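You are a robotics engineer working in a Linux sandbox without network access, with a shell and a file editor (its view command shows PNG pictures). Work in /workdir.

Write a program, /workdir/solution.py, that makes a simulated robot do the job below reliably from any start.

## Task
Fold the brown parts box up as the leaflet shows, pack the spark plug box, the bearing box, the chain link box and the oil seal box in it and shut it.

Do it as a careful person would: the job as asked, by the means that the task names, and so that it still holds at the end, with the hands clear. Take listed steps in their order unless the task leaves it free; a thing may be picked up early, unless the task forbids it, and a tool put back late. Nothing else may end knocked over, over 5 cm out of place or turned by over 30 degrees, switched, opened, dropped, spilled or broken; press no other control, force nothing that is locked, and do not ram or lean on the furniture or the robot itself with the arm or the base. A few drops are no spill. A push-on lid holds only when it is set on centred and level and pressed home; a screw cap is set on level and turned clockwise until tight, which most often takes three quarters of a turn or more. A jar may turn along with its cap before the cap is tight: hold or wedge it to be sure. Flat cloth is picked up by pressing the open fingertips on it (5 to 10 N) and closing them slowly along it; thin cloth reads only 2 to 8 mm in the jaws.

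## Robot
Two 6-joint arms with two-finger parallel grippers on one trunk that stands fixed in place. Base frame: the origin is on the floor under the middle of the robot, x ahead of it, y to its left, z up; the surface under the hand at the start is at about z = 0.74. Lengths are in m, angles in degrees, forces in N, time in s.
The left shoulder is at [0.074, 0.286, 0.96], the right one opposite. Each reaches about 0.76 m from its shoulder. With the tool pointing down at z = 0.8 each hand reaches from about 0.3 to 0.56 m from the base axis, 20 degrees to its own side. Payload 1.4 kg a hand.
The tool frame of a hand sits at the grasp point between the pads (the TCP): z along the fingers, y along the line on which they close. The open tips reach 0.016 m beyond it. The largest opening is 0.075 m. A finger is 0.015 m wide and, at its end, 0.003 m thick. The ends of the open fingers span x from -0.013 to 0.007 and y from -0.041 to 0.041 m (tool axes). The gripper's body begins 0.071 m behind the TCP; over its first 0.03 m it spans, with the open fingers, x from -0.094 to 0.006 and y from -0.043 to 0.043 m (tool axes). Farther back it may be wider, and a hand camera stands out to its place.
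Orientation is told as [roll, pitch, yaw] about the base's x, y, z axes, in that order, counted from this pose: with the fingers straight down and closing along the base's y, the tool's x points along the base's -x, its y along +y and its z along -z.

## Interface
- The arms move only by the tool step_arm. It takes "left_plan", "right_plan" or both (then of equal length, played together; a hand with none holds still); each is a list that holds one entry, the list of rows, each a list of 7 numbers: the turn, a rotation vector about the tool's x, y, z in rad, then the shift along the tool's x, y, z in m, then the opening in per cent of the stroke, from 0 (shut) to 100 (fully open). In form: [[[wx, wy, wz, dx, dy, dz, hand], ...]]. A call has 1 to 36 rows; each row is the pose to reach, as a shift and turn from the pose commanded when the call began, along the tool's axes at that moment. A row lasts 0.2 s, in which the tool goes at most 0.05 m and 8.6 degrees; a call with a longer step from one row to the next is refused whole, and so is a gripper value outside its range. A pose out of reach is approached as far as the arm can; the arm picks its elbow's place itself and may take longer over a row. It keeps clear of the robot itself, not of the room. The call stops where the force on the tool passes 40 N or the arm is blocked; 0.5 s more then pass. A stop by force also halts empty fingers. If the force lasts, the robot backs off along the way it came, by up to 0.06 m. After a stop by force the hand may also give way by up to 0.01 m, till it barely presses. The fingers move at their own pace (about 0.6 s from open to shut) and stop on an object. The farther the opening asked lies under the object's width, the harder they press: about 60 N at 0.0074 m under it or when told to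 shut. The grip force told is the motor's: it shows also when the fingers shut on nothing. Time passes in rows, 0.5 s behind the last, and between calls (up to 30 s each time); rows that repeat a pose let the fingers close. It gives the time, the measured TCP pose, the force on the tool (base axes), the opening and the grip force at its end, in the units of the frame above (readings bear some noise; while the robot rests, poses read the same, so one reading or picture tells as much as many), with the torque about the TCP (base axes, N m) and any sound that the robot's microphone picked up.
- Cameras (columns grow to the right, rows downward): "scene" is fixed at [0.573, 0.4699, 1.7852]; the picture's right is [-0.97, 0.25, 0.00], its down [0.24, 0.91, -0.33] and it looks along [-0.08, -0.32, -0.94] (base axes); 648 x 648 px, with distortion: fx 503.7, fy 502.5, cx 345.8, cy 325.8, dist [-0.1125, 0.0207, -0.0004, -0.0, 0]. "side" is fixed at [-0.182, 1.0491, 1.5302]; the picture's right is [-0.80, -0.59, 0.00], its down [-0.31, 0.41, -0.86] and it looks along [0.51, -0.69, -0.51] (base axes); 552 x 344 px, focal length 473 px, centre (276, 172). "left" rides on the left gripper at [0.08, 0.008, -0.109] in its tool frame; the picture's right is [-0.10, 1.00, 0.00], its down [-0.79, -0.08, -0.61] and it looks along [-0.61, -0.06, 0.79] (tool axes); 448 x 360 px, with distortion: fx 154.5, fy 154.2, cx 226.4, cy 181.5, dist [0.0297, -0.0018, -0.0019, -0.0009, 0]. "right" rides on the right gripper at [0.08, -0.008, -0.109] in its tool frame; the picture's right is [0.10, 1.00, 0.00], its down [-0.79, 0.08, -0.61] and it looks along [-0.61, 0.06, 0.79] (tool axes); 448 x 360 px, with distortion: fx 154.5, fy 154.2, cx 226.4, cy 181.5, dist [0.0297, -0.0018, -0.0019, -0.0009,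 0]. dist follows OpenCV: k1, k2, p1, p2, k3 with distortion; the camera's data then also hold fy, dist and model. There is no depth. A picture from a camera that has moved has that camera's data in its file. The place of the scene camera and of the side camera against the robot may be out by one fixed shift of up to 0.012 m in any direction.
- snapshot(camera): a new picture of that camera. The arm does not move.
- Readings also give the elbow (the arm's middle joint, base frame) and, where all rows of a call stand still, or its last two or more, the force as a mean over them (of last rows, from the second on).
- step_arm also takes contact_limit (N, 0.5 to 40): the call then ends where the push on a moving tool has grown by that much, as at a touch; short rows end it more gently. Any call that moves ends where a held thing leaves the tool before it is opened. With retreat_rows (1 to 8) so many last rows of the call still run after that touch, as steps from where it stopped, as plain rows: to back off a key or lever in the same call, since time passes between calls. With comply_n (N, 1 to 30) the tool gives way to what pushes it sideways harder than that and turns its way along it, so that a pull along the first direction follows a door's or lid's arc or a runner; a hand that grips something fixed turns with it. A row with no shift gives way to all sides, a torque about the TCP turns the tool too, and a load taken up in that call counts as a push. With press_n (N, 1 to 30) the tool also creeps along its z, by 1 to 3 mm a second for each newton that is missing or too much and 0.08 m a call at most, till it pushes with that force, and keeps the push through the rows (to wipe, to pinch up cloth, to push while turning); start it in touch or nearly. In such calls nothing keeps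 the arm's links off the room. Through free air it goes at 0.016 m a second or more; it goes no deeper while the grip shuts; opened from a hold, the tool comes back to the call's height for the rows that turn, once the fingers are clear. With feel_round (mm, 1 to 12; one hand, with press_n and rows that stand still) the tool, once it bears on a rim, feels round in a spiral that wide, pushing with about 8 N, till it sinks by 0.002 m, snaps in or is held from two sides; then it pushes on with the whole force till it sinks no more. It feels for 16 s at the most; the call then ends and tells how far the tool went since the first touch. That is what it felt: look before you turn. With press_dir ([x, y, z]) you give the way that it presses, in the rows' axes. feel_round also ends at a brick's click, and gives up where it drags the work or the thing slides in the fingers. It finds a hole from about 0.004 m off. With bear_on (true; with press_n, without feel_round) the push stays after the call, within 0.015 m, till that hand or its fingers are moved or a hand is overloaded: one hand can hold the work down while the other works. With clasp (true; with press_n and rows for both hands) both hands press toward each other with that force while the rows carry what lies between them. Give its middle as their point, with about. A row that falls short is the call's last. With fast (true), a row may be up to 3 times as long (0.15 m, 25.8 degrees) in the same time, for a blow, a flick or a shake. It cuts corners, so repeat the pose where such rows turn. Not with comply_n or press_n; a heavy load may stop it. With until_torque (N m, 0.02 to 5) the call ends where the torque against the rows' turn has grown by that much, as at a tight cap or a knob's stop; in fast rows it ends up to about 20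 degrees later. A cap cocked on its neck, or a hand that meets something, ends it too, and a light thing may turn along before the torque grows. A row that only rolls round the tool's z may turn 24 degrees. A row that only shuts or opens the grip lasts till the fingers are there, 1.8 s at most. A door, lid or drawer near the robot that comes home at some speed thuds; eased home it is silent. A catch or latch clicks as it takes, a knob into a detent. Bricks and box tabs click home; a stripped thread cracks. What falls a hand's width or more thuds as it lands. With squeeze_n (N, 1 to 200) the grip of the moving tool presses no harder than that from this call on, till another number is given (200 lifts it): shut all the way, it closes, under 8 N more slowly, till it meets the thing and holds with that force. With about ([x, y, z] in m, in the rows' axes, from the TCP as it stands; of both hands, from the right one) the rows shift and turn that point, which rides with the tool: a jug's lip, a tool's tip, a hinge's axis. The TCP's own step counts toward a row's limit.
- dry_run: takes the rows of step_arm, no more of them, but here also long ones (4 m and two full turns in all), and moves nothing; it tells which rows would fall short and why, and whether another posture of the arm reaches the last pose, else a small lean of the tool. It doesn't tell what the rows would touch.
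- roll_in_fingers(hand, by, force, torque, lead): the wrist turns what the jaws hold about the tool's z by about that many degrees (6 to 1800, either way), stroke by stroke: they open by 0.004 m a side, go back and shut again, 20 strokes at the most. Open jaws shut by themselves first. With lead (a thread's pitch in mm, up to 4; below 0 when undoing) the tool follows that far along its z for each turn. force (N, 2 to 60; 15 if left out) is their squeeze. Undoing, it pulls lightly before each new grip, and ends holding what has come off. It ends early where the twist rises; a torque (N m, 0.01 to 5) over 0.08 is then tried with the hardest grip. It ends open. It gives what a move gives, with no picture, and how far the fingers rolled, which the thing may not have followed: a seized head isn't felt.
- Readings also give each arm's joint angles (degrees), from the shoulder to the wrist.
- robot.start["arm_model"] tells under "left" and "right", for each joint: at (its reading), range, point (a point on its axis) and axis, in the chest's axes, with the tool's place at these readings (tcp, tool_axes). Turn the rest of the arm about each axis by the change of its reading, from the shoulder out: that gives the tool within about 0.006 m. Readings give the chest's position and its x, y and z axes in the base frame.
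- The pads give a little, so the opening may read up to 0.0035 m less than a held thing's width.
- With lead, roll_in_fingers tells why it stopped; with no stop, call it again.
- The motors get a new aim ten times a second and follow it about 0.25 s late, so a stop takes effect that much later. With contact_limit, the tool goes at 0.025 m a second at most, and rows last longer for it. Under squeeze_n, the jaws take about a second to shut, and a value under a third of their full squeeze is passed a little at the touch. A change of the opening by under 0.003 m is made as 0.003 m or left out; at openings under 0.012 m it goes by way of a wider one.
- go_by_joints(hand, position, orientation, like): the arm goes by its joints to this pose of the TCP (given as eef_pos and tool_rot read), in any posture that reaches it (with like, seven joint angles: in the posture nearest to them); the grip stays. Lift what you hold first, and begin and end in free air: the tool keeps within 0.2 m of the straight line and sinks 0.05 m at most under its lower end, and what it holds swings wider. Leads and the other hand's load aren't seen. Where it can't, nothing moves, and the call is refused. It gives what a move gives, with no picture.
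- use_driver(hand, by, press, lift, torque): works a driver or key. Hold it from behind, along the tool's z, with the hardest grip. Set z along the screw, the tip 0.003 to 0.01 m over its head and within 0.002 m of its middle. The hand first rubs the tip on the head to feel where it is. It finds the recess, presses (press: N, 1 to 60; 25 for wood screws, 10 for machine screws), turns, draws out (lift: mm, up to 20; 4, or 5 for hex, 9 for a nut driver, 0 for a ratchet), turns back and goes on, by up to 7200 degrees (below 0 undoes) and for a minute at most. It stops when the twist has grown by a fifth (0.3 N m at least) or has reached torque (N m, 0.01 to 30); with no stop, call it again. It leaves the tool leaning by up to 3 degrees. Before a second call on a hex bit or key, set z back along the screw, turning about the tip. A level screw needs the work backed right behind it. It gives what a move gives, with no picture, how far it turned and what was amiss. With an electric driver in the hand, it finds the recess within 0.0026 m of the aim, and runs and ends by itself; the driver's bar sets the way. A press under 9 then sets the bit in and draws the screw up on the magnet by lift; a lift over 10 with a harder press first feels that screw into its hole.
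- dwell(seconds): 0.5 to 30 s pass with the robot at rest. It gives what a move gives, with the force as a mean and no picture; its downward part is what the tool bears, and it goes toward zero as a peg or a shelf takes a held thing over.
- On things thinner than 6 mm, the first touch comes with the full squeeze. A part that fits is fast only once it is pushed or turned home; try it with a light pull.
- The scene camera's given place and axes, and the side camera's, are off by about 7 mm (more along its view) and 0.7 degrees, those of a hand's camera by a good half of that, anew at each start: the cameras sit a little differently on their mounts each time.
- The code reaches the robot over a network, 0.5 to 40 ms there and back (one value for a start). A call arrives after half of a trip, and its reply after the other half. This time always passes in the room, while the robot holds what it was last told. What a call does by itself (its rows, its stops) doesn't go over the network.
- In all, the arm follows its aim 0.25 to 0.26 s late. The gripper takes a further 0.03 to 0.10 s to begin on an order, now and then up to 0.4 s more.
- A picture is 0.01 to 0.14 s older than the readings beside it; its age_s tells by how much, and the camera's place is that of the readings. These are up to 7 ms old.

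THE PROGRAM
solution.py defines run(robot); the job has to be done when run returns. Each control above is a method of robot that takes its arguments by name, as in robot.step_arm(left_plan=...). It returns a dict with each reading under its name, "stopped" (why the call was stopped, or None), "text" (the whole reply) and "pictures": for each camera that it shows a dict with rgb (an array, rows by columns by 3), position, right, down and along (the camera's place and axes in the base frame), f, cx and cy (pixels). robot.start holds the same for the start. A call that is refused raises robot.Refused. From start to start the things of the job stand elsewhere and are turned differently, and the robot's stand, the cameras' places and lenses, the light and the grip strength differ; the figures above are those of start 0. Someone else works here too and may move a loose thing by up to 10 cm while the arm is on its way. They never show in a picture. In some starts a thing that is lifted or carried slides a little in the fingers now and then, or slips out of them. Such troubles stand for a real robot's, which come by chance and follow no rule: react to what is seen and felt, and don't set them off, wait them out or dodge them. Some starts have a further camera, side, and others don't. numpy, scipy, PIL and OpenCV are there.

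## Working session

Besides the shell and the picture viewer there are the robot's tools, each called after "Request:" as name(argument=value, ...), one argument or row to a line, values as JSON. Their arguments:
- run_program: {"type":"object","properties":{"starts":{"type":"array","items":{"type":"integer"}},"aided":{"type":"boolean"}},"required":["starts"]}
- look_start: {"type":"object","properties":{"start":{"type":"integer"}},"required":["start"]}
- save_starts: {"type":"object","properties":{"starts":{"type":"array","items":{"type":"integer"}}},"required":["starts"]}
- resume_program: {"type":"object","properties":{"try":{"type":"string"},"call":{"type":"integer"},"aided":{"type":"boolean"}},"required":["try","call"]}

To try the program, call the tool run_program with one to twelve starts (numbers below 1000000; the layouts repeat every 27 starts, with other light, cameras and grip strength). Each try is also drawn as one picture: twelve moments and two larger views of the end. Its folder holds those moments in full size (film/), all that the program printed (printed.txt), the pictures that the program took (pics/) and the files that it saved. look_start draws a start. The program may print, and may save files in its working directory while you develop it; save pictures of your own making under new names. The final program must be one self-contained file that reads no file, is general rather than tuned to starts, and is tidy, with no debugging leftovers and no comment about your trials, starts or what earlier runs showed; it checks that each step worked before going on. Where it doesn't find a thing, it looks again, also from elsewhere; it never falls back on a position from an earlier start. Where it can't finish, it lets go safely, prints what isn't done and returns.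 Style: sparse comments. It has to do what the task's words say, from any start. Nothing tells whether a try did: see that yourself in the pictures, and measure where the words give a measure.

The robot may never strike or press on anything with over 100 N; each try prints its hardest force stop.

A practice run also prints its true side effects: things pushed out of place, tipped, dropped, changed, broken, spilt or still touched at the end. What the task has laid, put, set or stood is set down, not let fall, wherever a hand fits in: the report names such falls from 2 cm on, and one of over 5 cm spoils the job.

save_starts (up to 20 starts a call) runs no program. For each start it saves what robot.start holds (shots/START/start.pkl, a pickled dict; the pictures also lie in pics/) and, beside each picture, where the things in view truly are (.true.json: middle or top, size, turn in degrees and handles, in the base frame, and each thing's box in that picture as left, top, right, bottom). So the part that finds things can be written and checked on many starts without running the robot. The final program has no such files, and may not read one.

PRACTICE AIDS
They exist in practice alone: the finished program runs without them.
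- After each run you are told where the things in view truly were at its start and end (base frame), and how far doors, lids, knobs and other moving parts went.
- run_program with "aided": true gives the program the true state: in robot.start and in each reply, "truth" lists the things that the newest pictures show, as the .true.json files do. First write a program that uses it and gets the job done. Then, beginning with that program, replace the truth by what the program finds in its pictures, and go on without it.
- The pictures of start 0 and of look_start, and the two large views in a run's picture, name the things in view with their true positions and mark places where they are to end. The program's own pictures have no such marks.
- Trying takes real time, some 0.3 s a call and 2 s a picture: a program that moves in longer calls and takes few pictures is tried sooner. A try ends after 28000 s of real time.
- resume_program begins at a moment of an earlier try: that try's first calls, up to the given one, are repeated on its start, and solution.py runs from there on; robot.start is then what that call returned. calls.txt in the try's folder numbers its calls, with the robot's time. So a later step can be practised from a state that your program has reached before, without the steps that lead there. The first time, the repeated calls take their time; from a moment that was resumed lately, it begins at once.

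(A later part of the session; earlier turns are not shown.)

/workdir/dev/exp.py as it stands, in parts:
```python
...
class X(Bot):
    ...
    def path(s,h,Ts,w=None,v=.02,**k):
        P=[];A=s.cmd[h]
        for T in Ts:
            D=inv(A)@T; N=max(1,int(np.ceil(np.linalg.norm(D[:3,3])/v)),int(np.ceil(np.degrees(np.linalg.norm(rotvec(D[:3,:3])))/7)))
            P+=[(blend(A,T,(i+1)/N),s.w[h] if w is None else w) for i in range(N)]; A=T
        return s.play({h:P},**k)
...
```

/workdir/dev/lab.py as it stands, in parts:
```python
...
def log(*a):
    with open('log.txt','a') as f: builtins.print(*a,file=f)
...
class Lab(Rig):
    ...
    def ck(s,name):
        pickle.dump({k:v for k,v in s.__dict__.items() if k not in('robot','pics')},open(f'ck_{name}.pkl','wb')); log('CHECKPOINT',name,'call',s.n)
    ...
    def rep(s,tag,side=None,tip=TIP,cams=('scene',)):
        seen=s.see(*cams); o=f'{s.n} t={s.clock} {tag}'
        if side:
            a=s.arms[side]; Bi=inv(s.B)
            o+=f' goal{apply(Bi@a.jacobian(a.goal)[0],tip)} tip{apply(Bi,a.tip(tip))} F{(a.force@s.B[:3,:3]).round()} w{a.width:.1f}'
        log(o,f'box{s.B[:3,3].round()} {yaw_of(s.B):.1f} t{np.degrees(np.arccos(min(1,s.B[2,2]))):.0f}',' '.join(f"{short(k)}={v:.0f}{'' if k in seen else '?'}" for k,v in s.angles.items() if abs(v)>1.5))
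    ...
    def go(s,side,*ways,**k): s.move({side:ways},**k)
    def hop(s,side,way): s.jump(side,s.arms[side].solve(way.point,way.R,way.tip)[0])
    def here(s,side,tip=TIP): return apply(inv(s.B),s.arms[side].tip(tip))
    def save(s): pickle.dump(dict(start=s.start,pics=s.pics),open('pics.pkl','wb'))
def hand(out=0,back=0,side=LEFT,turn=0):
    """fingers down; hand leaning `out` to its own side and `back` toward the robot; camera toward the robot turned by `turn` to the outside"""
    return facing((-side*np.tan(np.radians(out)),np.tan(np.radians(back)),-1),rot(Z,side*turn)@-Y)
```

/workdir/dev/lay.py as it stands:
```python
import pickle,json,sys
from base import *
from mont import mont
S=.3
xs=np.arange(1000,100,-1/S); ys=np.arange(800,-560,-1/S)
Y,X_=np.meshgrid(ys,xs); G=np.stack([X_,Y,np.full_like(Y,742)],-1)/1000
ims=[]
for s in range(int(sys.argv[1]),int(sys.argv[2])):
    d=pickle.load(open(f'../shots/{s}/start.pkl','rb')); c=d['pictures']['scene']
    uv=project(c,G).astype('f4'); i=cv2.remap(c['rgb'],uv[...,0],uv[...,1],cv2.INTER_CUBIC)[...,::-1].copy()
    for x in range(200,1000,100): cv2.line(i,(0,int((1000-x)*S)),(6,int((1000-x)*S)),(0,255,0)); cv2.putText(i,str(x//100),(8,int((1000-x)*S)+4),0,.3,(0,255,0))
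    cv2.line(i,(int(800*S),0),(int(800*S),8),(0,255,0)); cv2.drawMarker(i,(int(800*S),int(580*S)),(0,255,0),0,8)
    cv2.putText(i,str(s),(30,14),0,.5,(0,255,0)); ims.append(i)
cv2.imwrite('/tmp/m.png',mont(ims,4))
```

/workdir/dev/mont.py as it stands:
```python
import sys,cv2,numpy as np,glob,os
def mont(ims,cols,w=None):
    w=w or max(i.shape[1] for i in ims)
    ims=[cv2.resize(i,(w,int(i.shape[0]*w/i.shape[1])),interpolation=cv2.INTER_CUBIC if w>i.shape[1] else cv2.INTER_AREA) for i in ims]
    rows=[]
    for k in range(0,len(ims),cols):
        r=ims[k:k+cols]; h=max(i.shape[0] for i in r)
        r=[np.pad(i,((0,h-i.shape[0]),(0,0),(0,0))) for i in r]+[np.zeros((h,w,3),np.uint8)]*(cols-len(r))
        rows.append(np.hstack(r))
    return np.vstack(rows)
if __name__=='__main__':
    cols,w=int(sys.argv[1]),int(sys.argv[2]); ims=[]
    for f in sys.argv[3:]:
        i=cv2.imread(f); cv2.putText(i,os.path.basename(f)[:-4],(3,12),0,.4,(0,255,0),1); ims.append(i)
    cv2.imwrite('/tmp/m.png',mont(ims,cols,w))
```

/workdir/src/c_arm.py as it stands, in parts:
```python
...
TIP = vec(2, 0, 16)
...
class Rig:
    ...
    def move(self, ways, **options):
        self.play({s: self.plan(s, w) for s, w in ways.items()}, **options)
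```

```bash
cd /workdir; python dev/lay.py; ls /tmp/*.png; cat shots/0/pics/000_scene.true.json | python -m json.tool | head -150 | tr -d ' \n' | cut -c1-3000
```

```text
/tmp/a.png
/tmp/b.png
/tmp/g0.png
/tmp/g1.png
/tmp/g2.png
/tmp/m.png
/tmp/m1.png
{"time_s":0.0,"things":[{"name":"brownpartsbox","centre":[0.434,0.036,0.741],"size":[0.193,0.143,0.003],"yaw":-108.0,"tilt":0,"foot_top_z":[0.74,0.743],"box":[325,246,391,329]},{"name":"sparkplugbox","centre":[0.468,-0.346,0.76],"size":[0.023,0.088,0.022],"yaw":53.0,"tilt":0,"foot_top_z":[0.749,0.771],"box":[286,140,322,162]},{"name":"brownpartsboxinside","top":[0.436,0.035,0.743],"size":[0.166,0.106],"yaw":-108.0},{"name":"bearingbox","centre":[0.519,-0.279,0.758],"size":[0.046,0.046,0.018],"yaw":53.0,"tilt":0,"foot_top_z":[0.749,0.767],"box":[277,165,303,190]},{"name":"chainlinkbox","centre":[0.375,-0.276,0.758],"size":[0.036,0.06,0.018],"yaw":53.0,"tilt":0,"foot_top_z":[0.749,0.767],"box":[334,154,362,176]},{"name":"oilsealbox","centre":[0.427,-0.209,0.757],"size":[0.05,0.054,0.017],"yaw":53.0,"tilt":0,"foot_top_z":[0.749,0.766],"box":[319,179,349,206]},{"name":"brownpartsboxinnerwall","centre":[0.287,0.083,0.741],"handles":[[Traceback (most recent call last):
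  File "/workdir/dev/lay.py", line 8, in <module>
    for s in range(int(sys.argv[1]),int(sys.argv[2])):
                       ~~~~~~~~^^^
IndexError: list index out of range
```

```bash
cd /workdir/dev; python lay.py 0 16; cp /tmp/m.png /tmp/a.png; python lay.py 16 27; cp /tmp/m.png /tmp/b.png; cd ..; python - <<'E'
import json
d=json.load(open('shots/0/pics/000_scene.true.json'))
for t in d['things']: print({k:v for k,v in t.items() if k!='box'})
E
```

```text
{'name': 'brown parts box', 'centre': [0.434, 0.036, 0.741], 'size': [0.193, 0.143, 0.003], 'yaw': -108.0, 'tilt': 0, 'foot_top_z': [0.74, 0.743]}
{'name': 'spark plug box', 'centre': [0.468, -0.346, 0.76], 'size': [0.023, 0.088, 0.022], 'yaw': 53.0, 'tilt': 0, 'foot_top_z': [0.749, 0.771]}
{'name': 'brown parts box inside', 'top': [0.436, 0.035, 0.743], 'size': [0.166, 0.106], 'yaw': -108.0}
{'name': 'bearing box', 'centre': [0.519, -0.279, 0.758], 'size': [0.046, 0.046, 0.018], 'yaw': 53.0, 'tilt': 0, 'foot_top_z': [0.749, 0.767]}
{'name': 'chain link box', 'centre': [0.375, -0.276, 0.758], 'size': [0.036, 0.06, 0.018], 'yaw': 53.0, 'tilt': 0, 'foot_top_z': [0.749, 0.767]}
{'name': 'oil seal box', 'centre': [0.427, -0.209, 0.757], 'size': [0.05, 0.054, 0.017], 'yaw': 53.0, 'tilt': 0, 'foot_top_z': [0.749, 0.766]}
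{'name': 'brown parts box inner wall', 'centre': [0.287, 0.083, 0.741], 'handles': [[0.27, 0.088, 0.741]], 'moves': 'turns', 'axis': [0.3, 0.95, 0.0], 'pivot': [0.311, 0.075, 0.741], 'now': -0.0, 'shut_open': [90.0, 0.0]}
{'name': 'brown parts box wall top', 'centre': [0.314, 0.074, 0.741], 'moves': 'turns', 'axis': [0.3, 0.95, 0.0], 'pivot': [0.317, 0.073, 0.741], 'now': -0.0, 'shut_open': [90.0, 0.0]}
{'name': 'brown parts box front wall', 'centre': [0.341, 0.066, 0.741], 'moves': 'turns', 'axis': [0.3, 0.95, 0.0], 'pivot': [0.366, 0.058, 0.741], 'now': -0.0, 'shut_open': [90.0, 0.0]}
{'name': 'brown parts box right front ear', 'centre': [0.304, -0.051, 0.741], 'handles': [[0.284, -0.04, 0.741]], 'moves': 'turns', 'axis': [0.3, 0.95, 0.0], 'pivot': [0.332, -0.06, 0.741], 'now': -0.0, 'shut_open': [90.0, 0.0]}
{'name': 'brown parts box right side', 'centre': [0.397, -0.08, 0.741], 'moves': 'turns', 'axis': [-0.95, 0.3, 0.0], 'pivot': [0.405, -0.056, 0.741], 'now': 0.0, 'shut_open': [90.0, 0.0]}
{'name': 'brown parts box left front ear', 'centre': [0.378, 0.182, 0.741], 'handles': [[0.353, 0.179, 0.741]], 'moves': 'turns', 'axis': [0.3, 0.95, 0.0], 'pivot': [0.406, 0.174, 0.741], 'now': -0.0, 'shut_open': [90.0, 0.0]}
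{'name': 'order board', 'centre': [0.449, -0.276, 0.744], 'size': [0.18, 0.24, 0.009], 'yaw': 53.0, 'tilt': 0, 'foot_top_z': [0.74, 0.749]}
{'name': 'brown parts box left side', 'centre': [0.471, 0.152, 0.741], 'moves': 'turns', 'axis': [0.95, -0.3, 0.0], 'pivot': [0.463, 0.128, 0.741], 'now': 0.0, 'shut_open': [90.0, 0.0]}
{'name': 'brown parts box back wall', 'centre': [0.527, 0.006, 0.741], 'moves': 'turns', 'axis': [-0.3, -0.95, 0.0], 'pivot': [0.502, 0.014, 0.741], 'now': -0.0, 'shut_open': [90.0, 0.0]}
{'name': 'brown parts box right back ear', 'centre': [0.489, -0.11, 0.741], 'handles': [[0.511, -0.112, 0.741]], 'moves': 'turns', 'axis': [-0.3, -0.95, 0.0], 'pivot': [0.462, -0.102, 0.741], 'now': 0.0, 'shut_open': [90.0, 0.0]}
```

View /tmp/a.png

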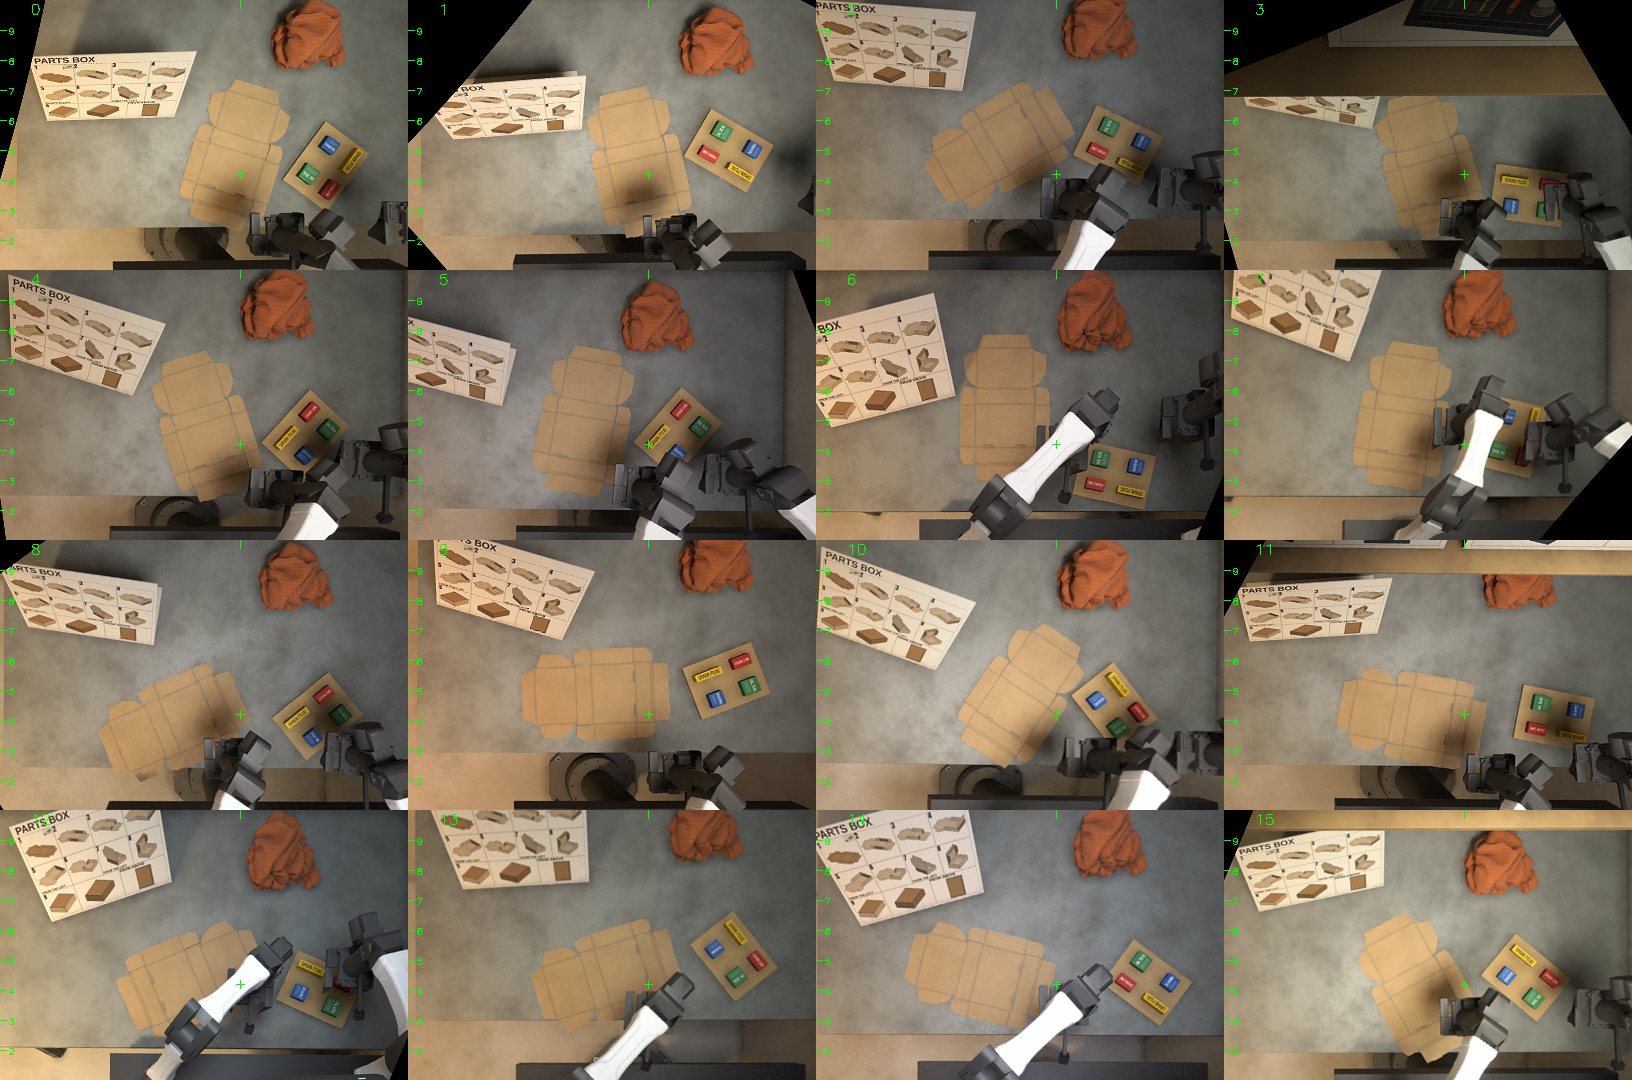

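View /tmp/b.png

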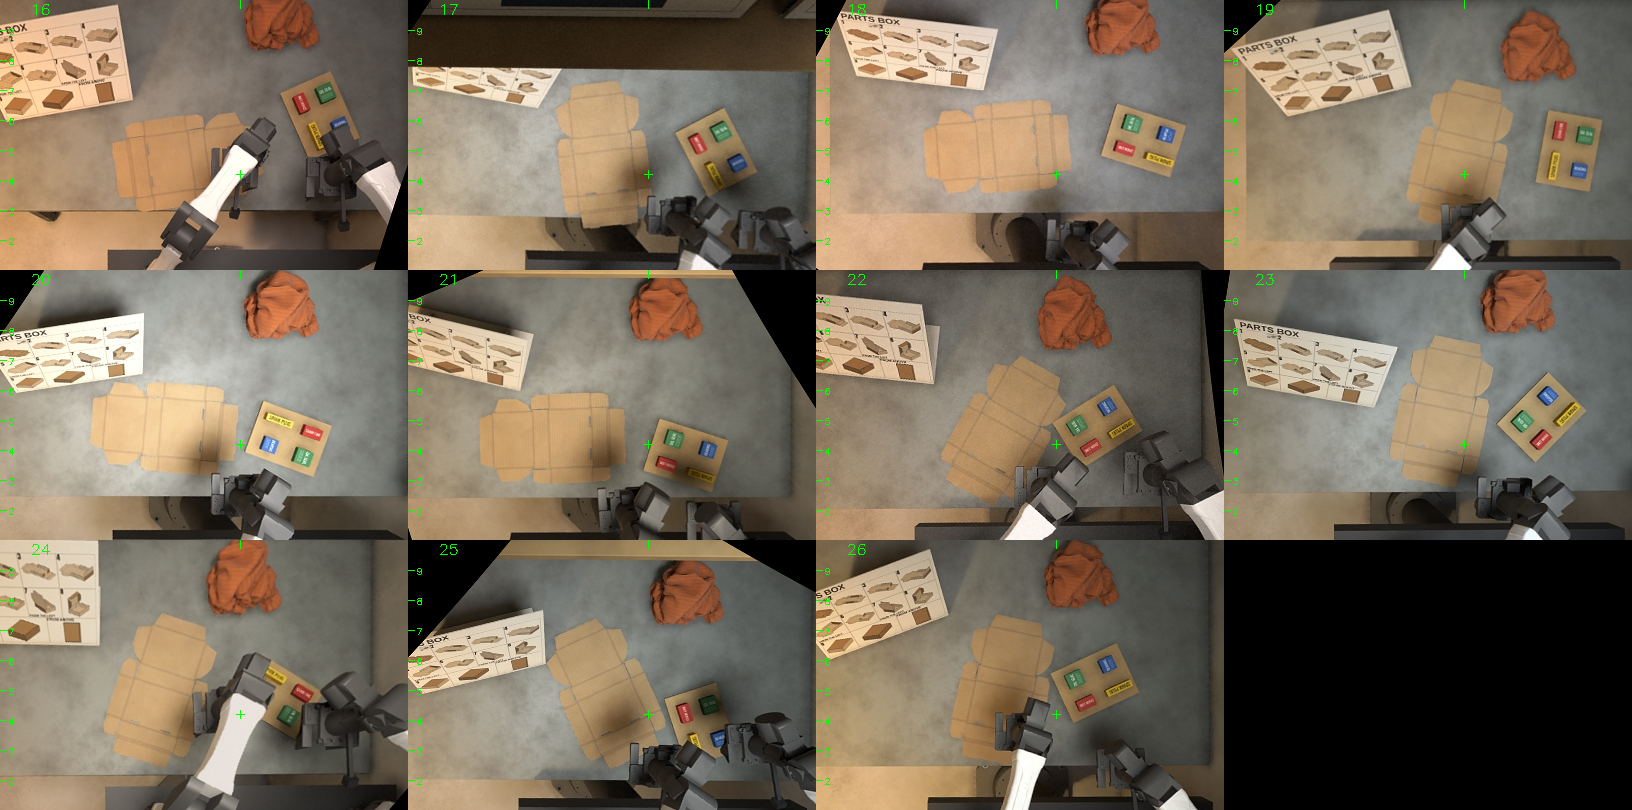

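```bash
cd /workdir; cat > solution.py <<'E'
import sys
sys.path.insert(0,'/workdir/dev')
from lab import *
def hold(b,s,x,y,out=20,back=10,N=20):
    R=hand(out,back,s)
    b.go(s,b.W((x,y,45),R,w=0),b.W((x,y,10),R),b.W((x,y,3),R,v=40),b.W((x,y,3),R,push=(0,0,-N)))
def side(b,s,lean,w,F):
    W=b.W; cam=(b.arms[s].name,)
    R=hand(lean,4,s); tip=TIP+(0,np.sign(R[0,1]*s)*w/2,0)
    log('trial',s,lean,w,F)
    b.move({s:[W((s*160,0,70),R,tip,w)],-s:[W((-s*30,0,90),hand(25,10,-s),w=0)]})
    hold(b,-s,-s*25,0,25,N=28)
    b.go(s,W((s*153,0,12),R,tip),W((s*153,0,0),R,tip,v=40,push=(0,0,-3))); b.rep('down',s,tip,cam)
    z=b.here(s,tip)[2]
    b.go(s,W((s*149.5,0,z),R,tip,v=20,push=(-s*6,0,-3)),W((s*148.5,0,z),R,tip,push=(-s*F,0,-6))); b.rep('in',s,tip,cam)
    for a in (0,4,8,12,16,20,25,30,40):
        f=min(2.5,a/5)
        b.go(s,W((s*(96.5+52*cos(a)),0,z+52*sin(a)),R,tip,push=(-s*F*cos(a)-s*f*sin(a),0,f*cos(a)-F*sin(a)),v=25)); b.rep(f'lift{a}',s,tip,cam)
        if abs(b.here(s,tip)[0])<96.5+52*cos(a)-14: break
    p=b.here(s,tip)
    b.go(s,W(p,R,tip),W(p+(s*3,0,25),R,tip),W((s*150,0,90),R,tip)); b.rep('off',s,tip,cam)
    b.go(-s,W((-s*25,0,3),hand(25,10,-s)),W((-s*30,0,90),hand(25,10,-s)))
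def run(robot):
    st={0.434:0,0.424:19,0.458:23}[robot.start['truth'][0]['centre'][0]]
    b=Lab(robot,st)
    try:
        for s in (LEFT,RIGHT): b.hop(s,b.W((s*150,0,130),hand(10,10,s)))
        P={0:(12,30,15),19:(12,0,15),23:(22,30,15)}[st]
        side(b,LEFT,*P); side(b,RIGHT,*P); b.ck('sides')
    finally: b.save()
E
```

```text
(no output)
```

Request:
run_program(
  starts=[0,19,23],
  aided=true,
)

```text
start 0: the program ran to its end; ended at 34 s after 46 calls; force stops 0; side effects: none; picture: runs/018_start0/film.png
truly, at the start (base frame, m): brown parts box middle [0.434, 0.036, 0.741], turned -108.0 degrees; spark plug box middle [0.468, -0.346, 0.76], turned 53.0 degrees; brown parts box inside top [0.436, 0.035, 0.743], turned -108.0 degrees; bearing box middle [0.519, -0.279, 0.758], turned 53.0 degrees; chain link box middle [0.375, -0.276, 0.758], turned 53.0 degrees; oil seal box middle [0.427, -0.209, 0.757], turned 53.0 degrees; brown parts box inner wall middle [0.287, 0.083, 0.741], turned to -0.0 degrees (shut 90.0, open 0.0); brown parts box wall top middle [0.314, 0.074, 0.741], turned to -0.0 degrees (shut 90.0, open 0.0); brown parts box front wall middle [0.341, 0.066, 0.741], turned to -0.0 degrees (shut 90.0, open 0.0); brown parts box right front ear middle [0.304, -0.051, 0.741], turned to -0.0 degrees (shut 90.0, open 0.0); brown parts box right side middle [0.397, -0.08, 0.741], turned to 0.0 degrees (shut 90.0, open 0.0); brown parts box left front ear middle [0.378, 0.182, 0.741], turned to -0.0 degrees (shut 90.0, open 0.0); order board middle [0.449, -0.276, 0.744], turned 53.0 degrees; brown parts box left side middle [0.471, 0.152, 0.741], turned to 0.0 degrees (shut 90.0, open 0.0); brown parts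 box back wall middle [0.527, 0.006, 0.741], turned to -0.0 degrees (shut 90.0, open 0.0); brown parts box right back ear middle [0.489, -0.11, 0.741], turned to 0.0 degrees (shut 90.0, open 0.0)
truly, at the end (base frame, m): brown parts box middle [0.435, 0.037, 0.742], turned -108.0 degrees; spark plug box middle [0.468, -0.346, 0.76], turned 53.0 degrees; brown parts box inside top [0.436, 0.037, 0.743], turned -108.0 degrees; bearing box middle [0.519, -0.279, 0.758], turned 53.0 degrees; chain link box middle [0.375, -0.276, 0.758], turned 53.0 degrees; oil seal box middle [0.427, -0.209, 0.757], turned 53.0 degrees; brown parts box right side middle [0.398, -0.079, 0.742], turned to 0.4 degrees (shut 90.0, open 0.0); brown parts box left side middle [0.472, 0.153, 0.745], turned to 8.9 degrees (shut 90.0, open 0.0); brown parts box right front ear middle [0.305, -0.049, 0.742], turned to 0.0 degrees (shut 90.0, open 0.0); brown parts box right back ear middle [0.49, -0.108, 0.742], turned to 0.0 degrees (shut 90.0, open 0.0); brown parts box back wall middle [0.528, 0.008, 0.742], turned to 0.0 degrees (shut 90.0, open 0.0); brown parts box front wall middle [0.342, 0.067, 0.742], turned to 0.0 degrees (shut 90.0, open 0.0); brown parts box left back ear middle [0.564, 0.124, 0.745], turned to 0.0 degrees (shut 90.0, open 0.0); brown parts box left front ear middle [0.379, 0.183, 0.745], turned to 0.0 degrees (shut 90.0, open 0.0); brown parts box wall top middle [0.315, 0.076, 0.742], turned to -0.0 degrees (shut 90.0, open 0.0); brown parts box inner wall middle [0.288, 0.084, 0.742], turned to -0.0 degrees (shut 90.0, open 0.0)
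truly, parts that move: brown parts box inner wall turns from 90 (shut) to 0 (open) degrees: -0 at the start, -0 to -0 on the way, -0 at the end; brown parts box wall top turns from 90 (shut) to 0 (open) degrees: -0 at the start, -0 to -0 on the way, -0 at the end; brown parts box front wall turns from 90 (shut) to 0 (open) degrees: -0 at the start, -0 to -0 on the way, 0 at the end; brown parts box right front ear turns from 90 (shut) to 0 (open) degrees: -0 at the start, -0 to -0 on the way, 0 at the end; brown parts box right side turns from 90 (shut) to 0 (open) degrees: 0 at the start, 0 to 3.2 on the way, 0.4 at the end; brown parts box left front ear turns from 90 (shut) to 0 (open) degrees: -0 at the start, -0 to -0 on the way, 0 at the end; brown parts box left side turns from 90 (shut) to 0 (open) degrees: 0 at the start, 0 to 22 on the way, 8.9 at the end; brown parts box back wall turns from 90 (shut) to 0 (open) degrees: -0 at the start, -0 to -0 on the way, 0 at the end

start 19: the program ran to its end; ended at 34 s after 46 calls; force stops 0; side effects: none; picture: runs/018_start19/film.png
truly, at the start (base frame, m): brown parts box middle [0.424, 0.046, 0.741], turned -104.0 degrees; spark plug box middle [0.445, -0.265, 0.76], turned -101.0 degrees; brown parts box inside top [0.426, 0.045, 0.743], turned -104.0 degrees; bearing box middle [0.43, -0.349, 0.758], turned -101.0 degrees; chain link box middle [0.559, -0.286, 0.758], turned -101.0 degrees; oil seal box middle [0.544, -0.37, 0.757], turned -101.0 degrees; brown parts box inner wall middle [0.274, 0.083, 0.741], turned to -0.0 degrees (shut 90.0, open 0.0); brown parts box wall top middle [0.302, 0.076, 0.741], turned to -0.0 degrees (shut 90.0, open 0.0); brown parts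 box front wall middle [0.33, 0.069, 0.741], turned to -0.0 degrees (shut 90.0, open 0.0); brown parts box right front ear middle [0.3, -0.049, 0.741], turned to -0.0 degrees (shut 90.0, open 0.0); brown parts box right side middle [0.395, -0.073, 0.741], turned to 0.0 degrees (shut 90.0, open 0.0); brown parts box left front ear middle [0.359, 0.188, 0.741], turned to -0.0 degrees (shut 90.0, open 0.0); brown parts box left side middle [0.454, 0.164, 0.741], turned to 0.0 degrees (shut 90.0, open 0.0); brown parts box back wall middle [0.519, 0.022, 0.741], turned to -0.0 degrees (shut 90.0, open 0.0); brown parts box right back ear middle [0.489, -0.096, 0.741], turned to 0.0 degrees (shut 90.0, open 0.0); brown parts box left back ear middle [0.548, 0.141, 0.741], turned to 0.0 degrees (shut 90.0, open 0.0)
truly, at the end (base frame, m): brown parts box middle [0.425, 0.047, 0.742], turned -104.0 degrees; spark plug box middle [0.445, -0.265, 0.76], turned -101.0 degrees; brown parts box inside top [0.427, 0.046, 0.743], turned -104.0 degrees; bearing box middle [0.43, -0.349, 0.758], turned -101.0 degrees; chain link box middle [0.559, -0.286, 0.758], turned -101.0 degrees; oil seal box middle [0.544, -0.37, 0.757], turned -101.0 degrees; brown parts box right side middle [0.395, -0.072, 0.742], turned to 0.0 degrees (shut 90.0, open 0.0); brown parts box left side middle [0.454, 0.165, 0.744], turned to 4.7 degrees (shut 90.0, open 0.0); brown parts box back wall middle [0.519, 0.023, 0.742], turned to -0.0 degrees (shut 90.0, open 0.0); brown parts box right front ear middle [0.301, -0.048, 0.742], turned to 0.0 degrees (shut 90.0, open 0.0); brown parts box front wall middle [0.33, 0.07, 0.742], turned to 0.0 degrees (shut 90.0, open 0.0); brown parts box right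 back ear middle [0.489, -0.095, 0.742], turned to 0.0 degrees (shut 90.0, open 0.0); brown parts box left back ear middle [0.548, 0.142, 0.744], turned to 0.0 degrees (shut 90.0, open 0.0); brown parts box left front ear middle [0.36, 0.188, 0.744], turned to 0.0 degrees (shut 90.0, open 0.0); brown parts box wall top middle [0.302, 0.077, 0.742], turned to -0.0 degrees (shut 90.0, open 0.0); brown parts box inner wall middle [0.275, 0.084, 0.742], turned to -0.0 degrees (shut 90.0, open 0.0)
truly, parts that move: brown parts box inner wall turns from 90 (shut) to 0 (open) degrees: -0 at the start, -0 to -0 on the way, -0 at the end; brown parts box wall top turns from 90 (shut) to 0 (open) degrees: -0 at the start, -0 to -0 on the way, -0 at the end; brown parts box front wall turns from 90 (shut) to 0 (open) degrees: -0 at the start, -0 to -0 on the way, 0 at the end; brown parts box right front ear turns from 90 (shut) to 0 (open) degrees: -0 at the start, -0 to -0 on the way, 0 at the end; brown parts box right side turns from 90 (shut) to 0 (open) degrees: 0 at the start, 0 to 7 on the way, 0 at the end; brown parts box left front ear turns from 90 (shut) to 0 (open) degrees: -0 at the start, -0 to -0 on the way, 0 at the end; brown parts box left side turns from 90 (shut) to 0 (open) degrees: 0 at the start, 0 to 22.4 on the way, 4.7 at the end; brown parts box back wall turns from 90 (shut) to 0 (open) degrees: -0 at the start, -0 to -0 on the way, -0 at the end

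start 23: the program ran to its end; ended at 31 s after 38 calls; force stops 0; side effects: none; picture: runs/018_start23/film.png
truly, at the start (base frame, m): brown parts box middle [0.458, 0.084, 0.741], turned -102.0 degrees; spark plug box middle [0.504, -0.324, 0.76], turned 45.0 degrees; brown parts box inside top [0.46, 0.084, 0.743], turned -102.0 degrees; bearing box middle [0.564, -0.264, 0.758], turned 45.0 degrees; chain link box middle [0.422, -0.242, 0.758], turned 45.0 degrees; oil seal box middle [0.482, -0.182, 0.757], turned 45.0 degrees; brown parts box right front ear middle [0.338, -0.015, 0.741], turned to -0.0 degrees (shut 90.0, open 0.0); brown parts box inner wall middle [0.307, 0.116, 0.741], turned to -0.0 degrees (shut 90.0, open 0.0); brown parts box wall top middle [0.335, 0.11, 0.741], turned to -0.0 degrees (shut 90.0, open 0.0); brown parts box front wall middle [0.363, 0.104, 0.741], turned to -0.0 degrees (shut 90.0, open 0.0); brown parts box right side middle [0.434, -0.035, 0.741], turned to 0.0 degrees (shut 90.0, open 0.0); brown parts box left front ear middle [0.388, 0.224, 0.741], turned to -0.0 degrees (shut 90.0, open 0.0); brown parts box right back ear middle [0.528, -0.055, 0.741], turned to 0.0 degrees (shut 90.0, open 0.0); brown parts box left side middle [0.483, 0.204, 0.741], turned to 0.0 degrees (shut 90.0, open 0.0); brown parts box back wall middle [0.554, 0.064, 0.741], turned to -0.0 degrees (shut 90.0, open 0.0); order board middle [0.495, -0.251, 0.744], turned 45.0 degrees
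truly, at the end (base frame, m): brown parts box middle [0.459, 0.085, 0.742], turned -102.0 degrees; spark plug box middle [0.504, -0.324, 0.76], turned 45.0 degrees; brown parts box inside top [0.461, 0.085, 0.743], turned -102.0 degrees; bearing box middle [0.564, -0.264, 0.758], turned 45.0 degrees; chain link box middle [0.422, -0.242, 0.758], turned 45.0 degrees; oil seal box middle [0.482, -0.182, 0.757], turned 45.0 degrees; brown parts box right side middle [0.434, -0.034, 0.742], turned to 0.3 degrees (shut 90.0, open 0.0); brown parts box left side middle [0.484, 0.205, 0.742], turned to 0.0 degrees (shut 90.0, open 0.0); brown parts box right front ear middle [0.339, -0.014, 0.742], turned to 0.0 degrees (shut 90.0, open 0.0); brown parts box front wall middle [0.364, 0.105, 0.742], turned to 0.0 degrees (shut 90.0, open 0.0); brown parts box right back ear middle [0.529, -0.054, 0.742], turned to 0.0 degrees (shut 90.0, open 0.0); brown parts box back wall middle [0.554, 0.066, 0.742], turned to -0.0 degrees (shut 90.0, open 0.0); brown parts box wall top middle [0.335, 0.111, 0.742], turned to -0.0 degrees (shut 90.0, open 0.0); brown parts box left front ear middle [0.388, 0.225, 0.742], turned to 0.0 degrees (shut 90.0, open 0.0); brown parts box left back ear middle [0.578, 0.185, 0.742], turned to 0.0 degrees (shut 90.0, open 0.0); brown parts box inner wall middle [0.308, 0.117, 0.742], turned to -0.0 degrees (shut 90.0, open 0.0)
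truly, parts that move: brown parts box right front ear turns from 90 (shut) to 0 (open) degrees: -0 at the start, -0 to -0 on the way, 0 at the end; brown parts box inner wall turns from 90 (shut) to 0 (open) degrees: -0 at the start, -0 to -0 on the way, -0 at the end; brown parts box wall top turns from 90 (shut) to 0 (open) degrees: -0 at the start, -0 to -0 on the way, -0 at the end; brown parts box front wall turns from 90 (shut) to 0 (open) degrees: -0 at the start, -0 to -0 on the way, 0 at the end; brown parts box right side turns from 90 (shut) to 0 (open) degrees: 0 at the start, 0 to 5.6 on the way, 0.3 at the end; brown parts box left front ear turns from 90 (shut) to 0 (open) degrees: -0 at the start, -0 to -0 on the way, 0 at the end; brown parts box right back ear turns from 90 (shut) to 0 (open) degrees: 0 at the start, 0 to 0 on the way, 0 at the end; brown parts box left side turns from 90 (shut) to 0 (open) degrees: 0 at the start, 0 to 9.9 on the way, 0 at the end
```

```bash
cd /workdir; dev/ll | sed 's/ t=[0-9.]*//; s/box\[[^]]*\] //' 
```

```text
== 018_start0
trial -1 12 30 15
6 down goal[-151.9   -0.4    0. ] tip[-152.2   -3.6   -0.6] F[-1. -1.  4.] w30.4 -107.8 t0 
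8 in goal[-148.5    0.    -0.6] tip[-141.2   -3.    -1. ] F[-10.   7.   9.] w30.8 -107.8 t0 
10 lift0 goal[-148.5    0.    -0.6] tip[-140.4   -2.5   -0.9] F[ -8. -10.   3.] w31.2 -107.8 t0 
12 lift4 goal[-148.4   -0.     3.1] tip[-140.4   -2.4    1.8] F[-10.   5.  -3.] w31.2 -107.8 t0 
14 lift8 goal[-148.    -0.     6.7] tip[-139.7   -2.8    3.8] F[-10.   1.  -4.] w31.2 -107.8 t0 Ls=4
16 lift12 goal[-147.4   -0.    10.2] tip[-139.7   -2.7    7.7] F[-11.   1.  -5.] w31.2 -107.8 t0 Ls=8
18 lift16 goal[-146.5   -0.    13.8] tip[-139.    -2.1   11.4] F[-11.   8.  -4.] w31.2 -107.8 t0 Ls=12
20 lift20 goal[-145.4   -0.    17.2] tip[-138.5   -2.4   13.7] F[-11.   6.  -5.] w31.2 -107.8 t0 Ls=14
22 lift25 goal[-143.6   -0.    21.4] tip[-137.4   -2.3   18.4] F[-10.   9.  -3.] w31.2 -107.8 t0 Ls=20
24 lift30 goal[-141.5   -0.    25.4] tip[-137.2   -2.5   19.9] F[-10.   1.  -6.] w31.2 -107.8 t0 Ls=22
26 lift40 goal[-136.3   -0.    32.9] tip[-121.8   -3.5   28.7] F[-1.  1. -3.] w30.4 -107.8 t0 Ls=9
28 off goal[-150.   -0.   90.] tip[-147.9   -1.    89.4] F[-0.  2. -3.] w30.4 -107.8 t0 Ls=9
trial 1 12 30 15
33 down goal[153.3  -0.6   0. ] tip[157.5  -2.7  -0.2] F[ 0.  1. 11.] w29.6 -107.7 t0 Ls=9
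35 in goal[148.5  -0.   -0.2] tip[144.6  -4.    1. ] F[ 9. -1.  3.] w30.4 -107.7 t0 Ls=9
37 lift0 goal[148.5  -0.   -0.2] tip[144.   -3.9   2.5] F[12. -4.  2.] w30.4 -107.7 t0 Ls=9
39 lift4 goal[148.4  -0.    3.4] tip[143.8  -3.8   5.3] F[ 8.  1. -6.] w30.4 -107.7 t0 Rs=3 Ls=9
41 lift8 goal[148.  -0.   7.] tip[136.   -4.1  11.2] F[ 0.  1. -4.] w29.6 -107.7 t0 Ls=9
43 lift12 goal[147.4  -0.   10.6] tip[120.7   0.1  18.4] F[-1.  1. -4.] w29.6 -107.7 t0 Ls=9
45 off goal[150.  -0.  90.] tip[148.3   2.4  89.4] F[-3.  5. -1.] w29.6 -107.7 t0 Ls=9
CHECKPOINT sides call 46
== 018_start19
trial -1 12 0 15
6 down goal[-152.8    0.2    0. ] tip[-151.    -1.7   -1. ] F[-0. -2.  4.] w0.0 -103.9 t0 
8 in goal[-148.5    0.    -1. ] tip[-143.3   -1.6   -1.1] F[-13.   5.  10.] w0.0 -103.9 t0 
10 lift0 goal[-148.5    0.    -1. ] tip[-143.3   -1.6   -0.4] F[-12.   4.   4.] w0.0 -103.9 t0 
12 lift4 goal[-148.4   -0.     2.6] tip[-142.5   -1.6    2.3] F[-12.   5.  -4.] w0.0 -103.9 t0 Ls=2
14 lift8 goal[-148.    -0.     6.2] tip[-142.5   -1.8    5.3] F[-11.   2.  -4.] w0.0 -103.9 t0 Ls=5
16 lift12 goal[-147.4   -0.     9.8] tip[-142.6   -0.9    8.6] F[-11.   0.  -4.] w0.0 -103.9 t0 Ls=8
18 lift16 goal[-146.5   -0.    13.3] tip[-141.8   -1.5   10.2] F[-11.  -0.  -5.] w0.0 -103.9 t0 Ls=11
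20 lift20 goal[-145.4   -0.    16.8] tip[-141.4   -1.4   13.8] F[-12.   4.  -5.] w0.0 -103.9 t0 Ls=14
22 lift25 goal[-143.6   -0.    21. ] tip[-140.9   -1.3   16.7] F[-12.   2.  -4.] w0.0 -103.9 t0 Ls=18
24 lift30 goal[-141.5   -0.    25. ] tip[-139.3   -1.2   20.7] F[-11.   0.  -4.] w0.0 -103.9 t0 Ls=22
26 lift40 goal[-136.3   -0.    32.4] tip[-111.2   -5.1   31.3] F[-1.  2. -3.] w0.0 -103.9 t0 Ls=5
28 off goal[-150.   -0.   90.] tip[-149.9    1.7   89.5] F[-0.  0. -3.] w0.0 -103.9 t0 Ls=5
trial 1 12 0 15
33 down goal[153.7  -0.2   0. ] tip[158.2  -1.9  -1.5] F[0. 0. 8.] w0.0 -103.9 t0 Ls=5
35 in goal[148.5  -0.   -1.5] tip[146.3  -3.2  -0.3] F[12. -3.  6.] w0.0 -103.9 t0 Ls=5
37 lift0 goal[148.5  -0.   -1.5] tip[146.2  -3.1   0.3] F[ 3.  8. -2.] w0.0 -103.9 t0 Ls=5
39 lift4 goal[148.4  -0.    2.1] tip[145.8  -2.5   5.9] F[ 8. -1. -2.] w0.0 -103.9 t0 Rs=6 Ls=5
41 lift8 goal[148.   -0.    5.7] tip[145.7  -2.5   7.3] F[ 8.  1. -6.] w0.0 -103.9 t0 Rs=7 Ls=5
43 lift12 goal[147.4  -0.    9.3] tip[132.8  -4.   15.4] F[-1.  0. -4.] w0.0 -103.9 t0 Ls=5
45 off goal[150.  -0.  90.] tip[147.7   2.3  89.4] F[-0. -0. -2.] w0.0 -103.9 t0 Ls=5
CHECKPOINT sides call 46
== 018_start23
trial -1 22 30 15
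   # 5 ['the left forearm leant on something, up to 8 N']
6 down goal[-153.    0.    0.] tip[-153.3    0.9    1.3] F[-1. -3. 12.] w29.4 -101.6 t0 
8 in goal[-148.5    0.     1.3] tip[-141.2    1.2    2.5] F[-11.   2.   8.] w30.1 -101.6 t0 
10 lift0 goal[-148.5    0.     1.3] tip[-141.3    1.6    3.2] F[-12.   8.   2.] w30.1 -101.6 t0 
12 lift4 goal[-148.4   -0.     5. ] tip[-141.2    1.     5.9] F[-9. -7. -0.] w30.4 -101.6 t0 Ls=2
14 lift8 goal[-148.    -0.     8.6] tip[-141.1    0.8    9. ] F[-9. -5. -1.] w30.4 -101.6 t0 Ls=5
16 lift12 goal[-147.4   -0.    12.1] tip[-141.1    0.7    9.9] F[-11.  -1.  -4.] w30.4 -101.6 t0 Ls=6
18 lift16 goal[-146.5   -0.    15.7] tip[-140.3    0.9   13. ] F[-13.   9.  -5.] w30.4 -101.6 t0 Ls=10
20 lift20 goal[-145.4   -0.    19.1] tip[-113.8   -2.3   24.9] F[-2. 10. -3.] w29.4 -101.6 t0 
22 off goal[-150.   -0.   90.] tip[-147.6    1.6   86.3] F[ 0. -1. -3.] w29.4 -101.6 t0 
trial 1 22 30 15
27 down goal[154.3   0.2   0. ] tip[156.8  -2.2  -0.6] F[ 4. -4. 10.] w29.4 -101.9 t0 
29 in goal[148.3  -0.   -0.6] tip[144.2  -2.5   0.7] F[7. 0. 6.] w30.1 -101.9 t0 
31 lift0 goal[148.5  -0.   -0.6] tip[143.7  -2.5   1.9] F[ 9. -5. -1.] w30.1 -101.9 t0 
33 lift4 goal[148.4  -0.    3.1] tip[143.1  -1.9   6.7] F[ 8. -2. -4.] w30.1 -101.9 t0 Rs=6
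35 lift8 goal[148.   -0.    6.7] tip[127.4  -2.9  17.1] F[-0.  1. -4.] w29.8 -101.9 t0 
37 off goal[150.  -0.  90.] tip[149.4   1.9  88.6] F[-1.  0. -3.] w29.8 -101.9 t0 
CHECKPOINT sides call 38
```

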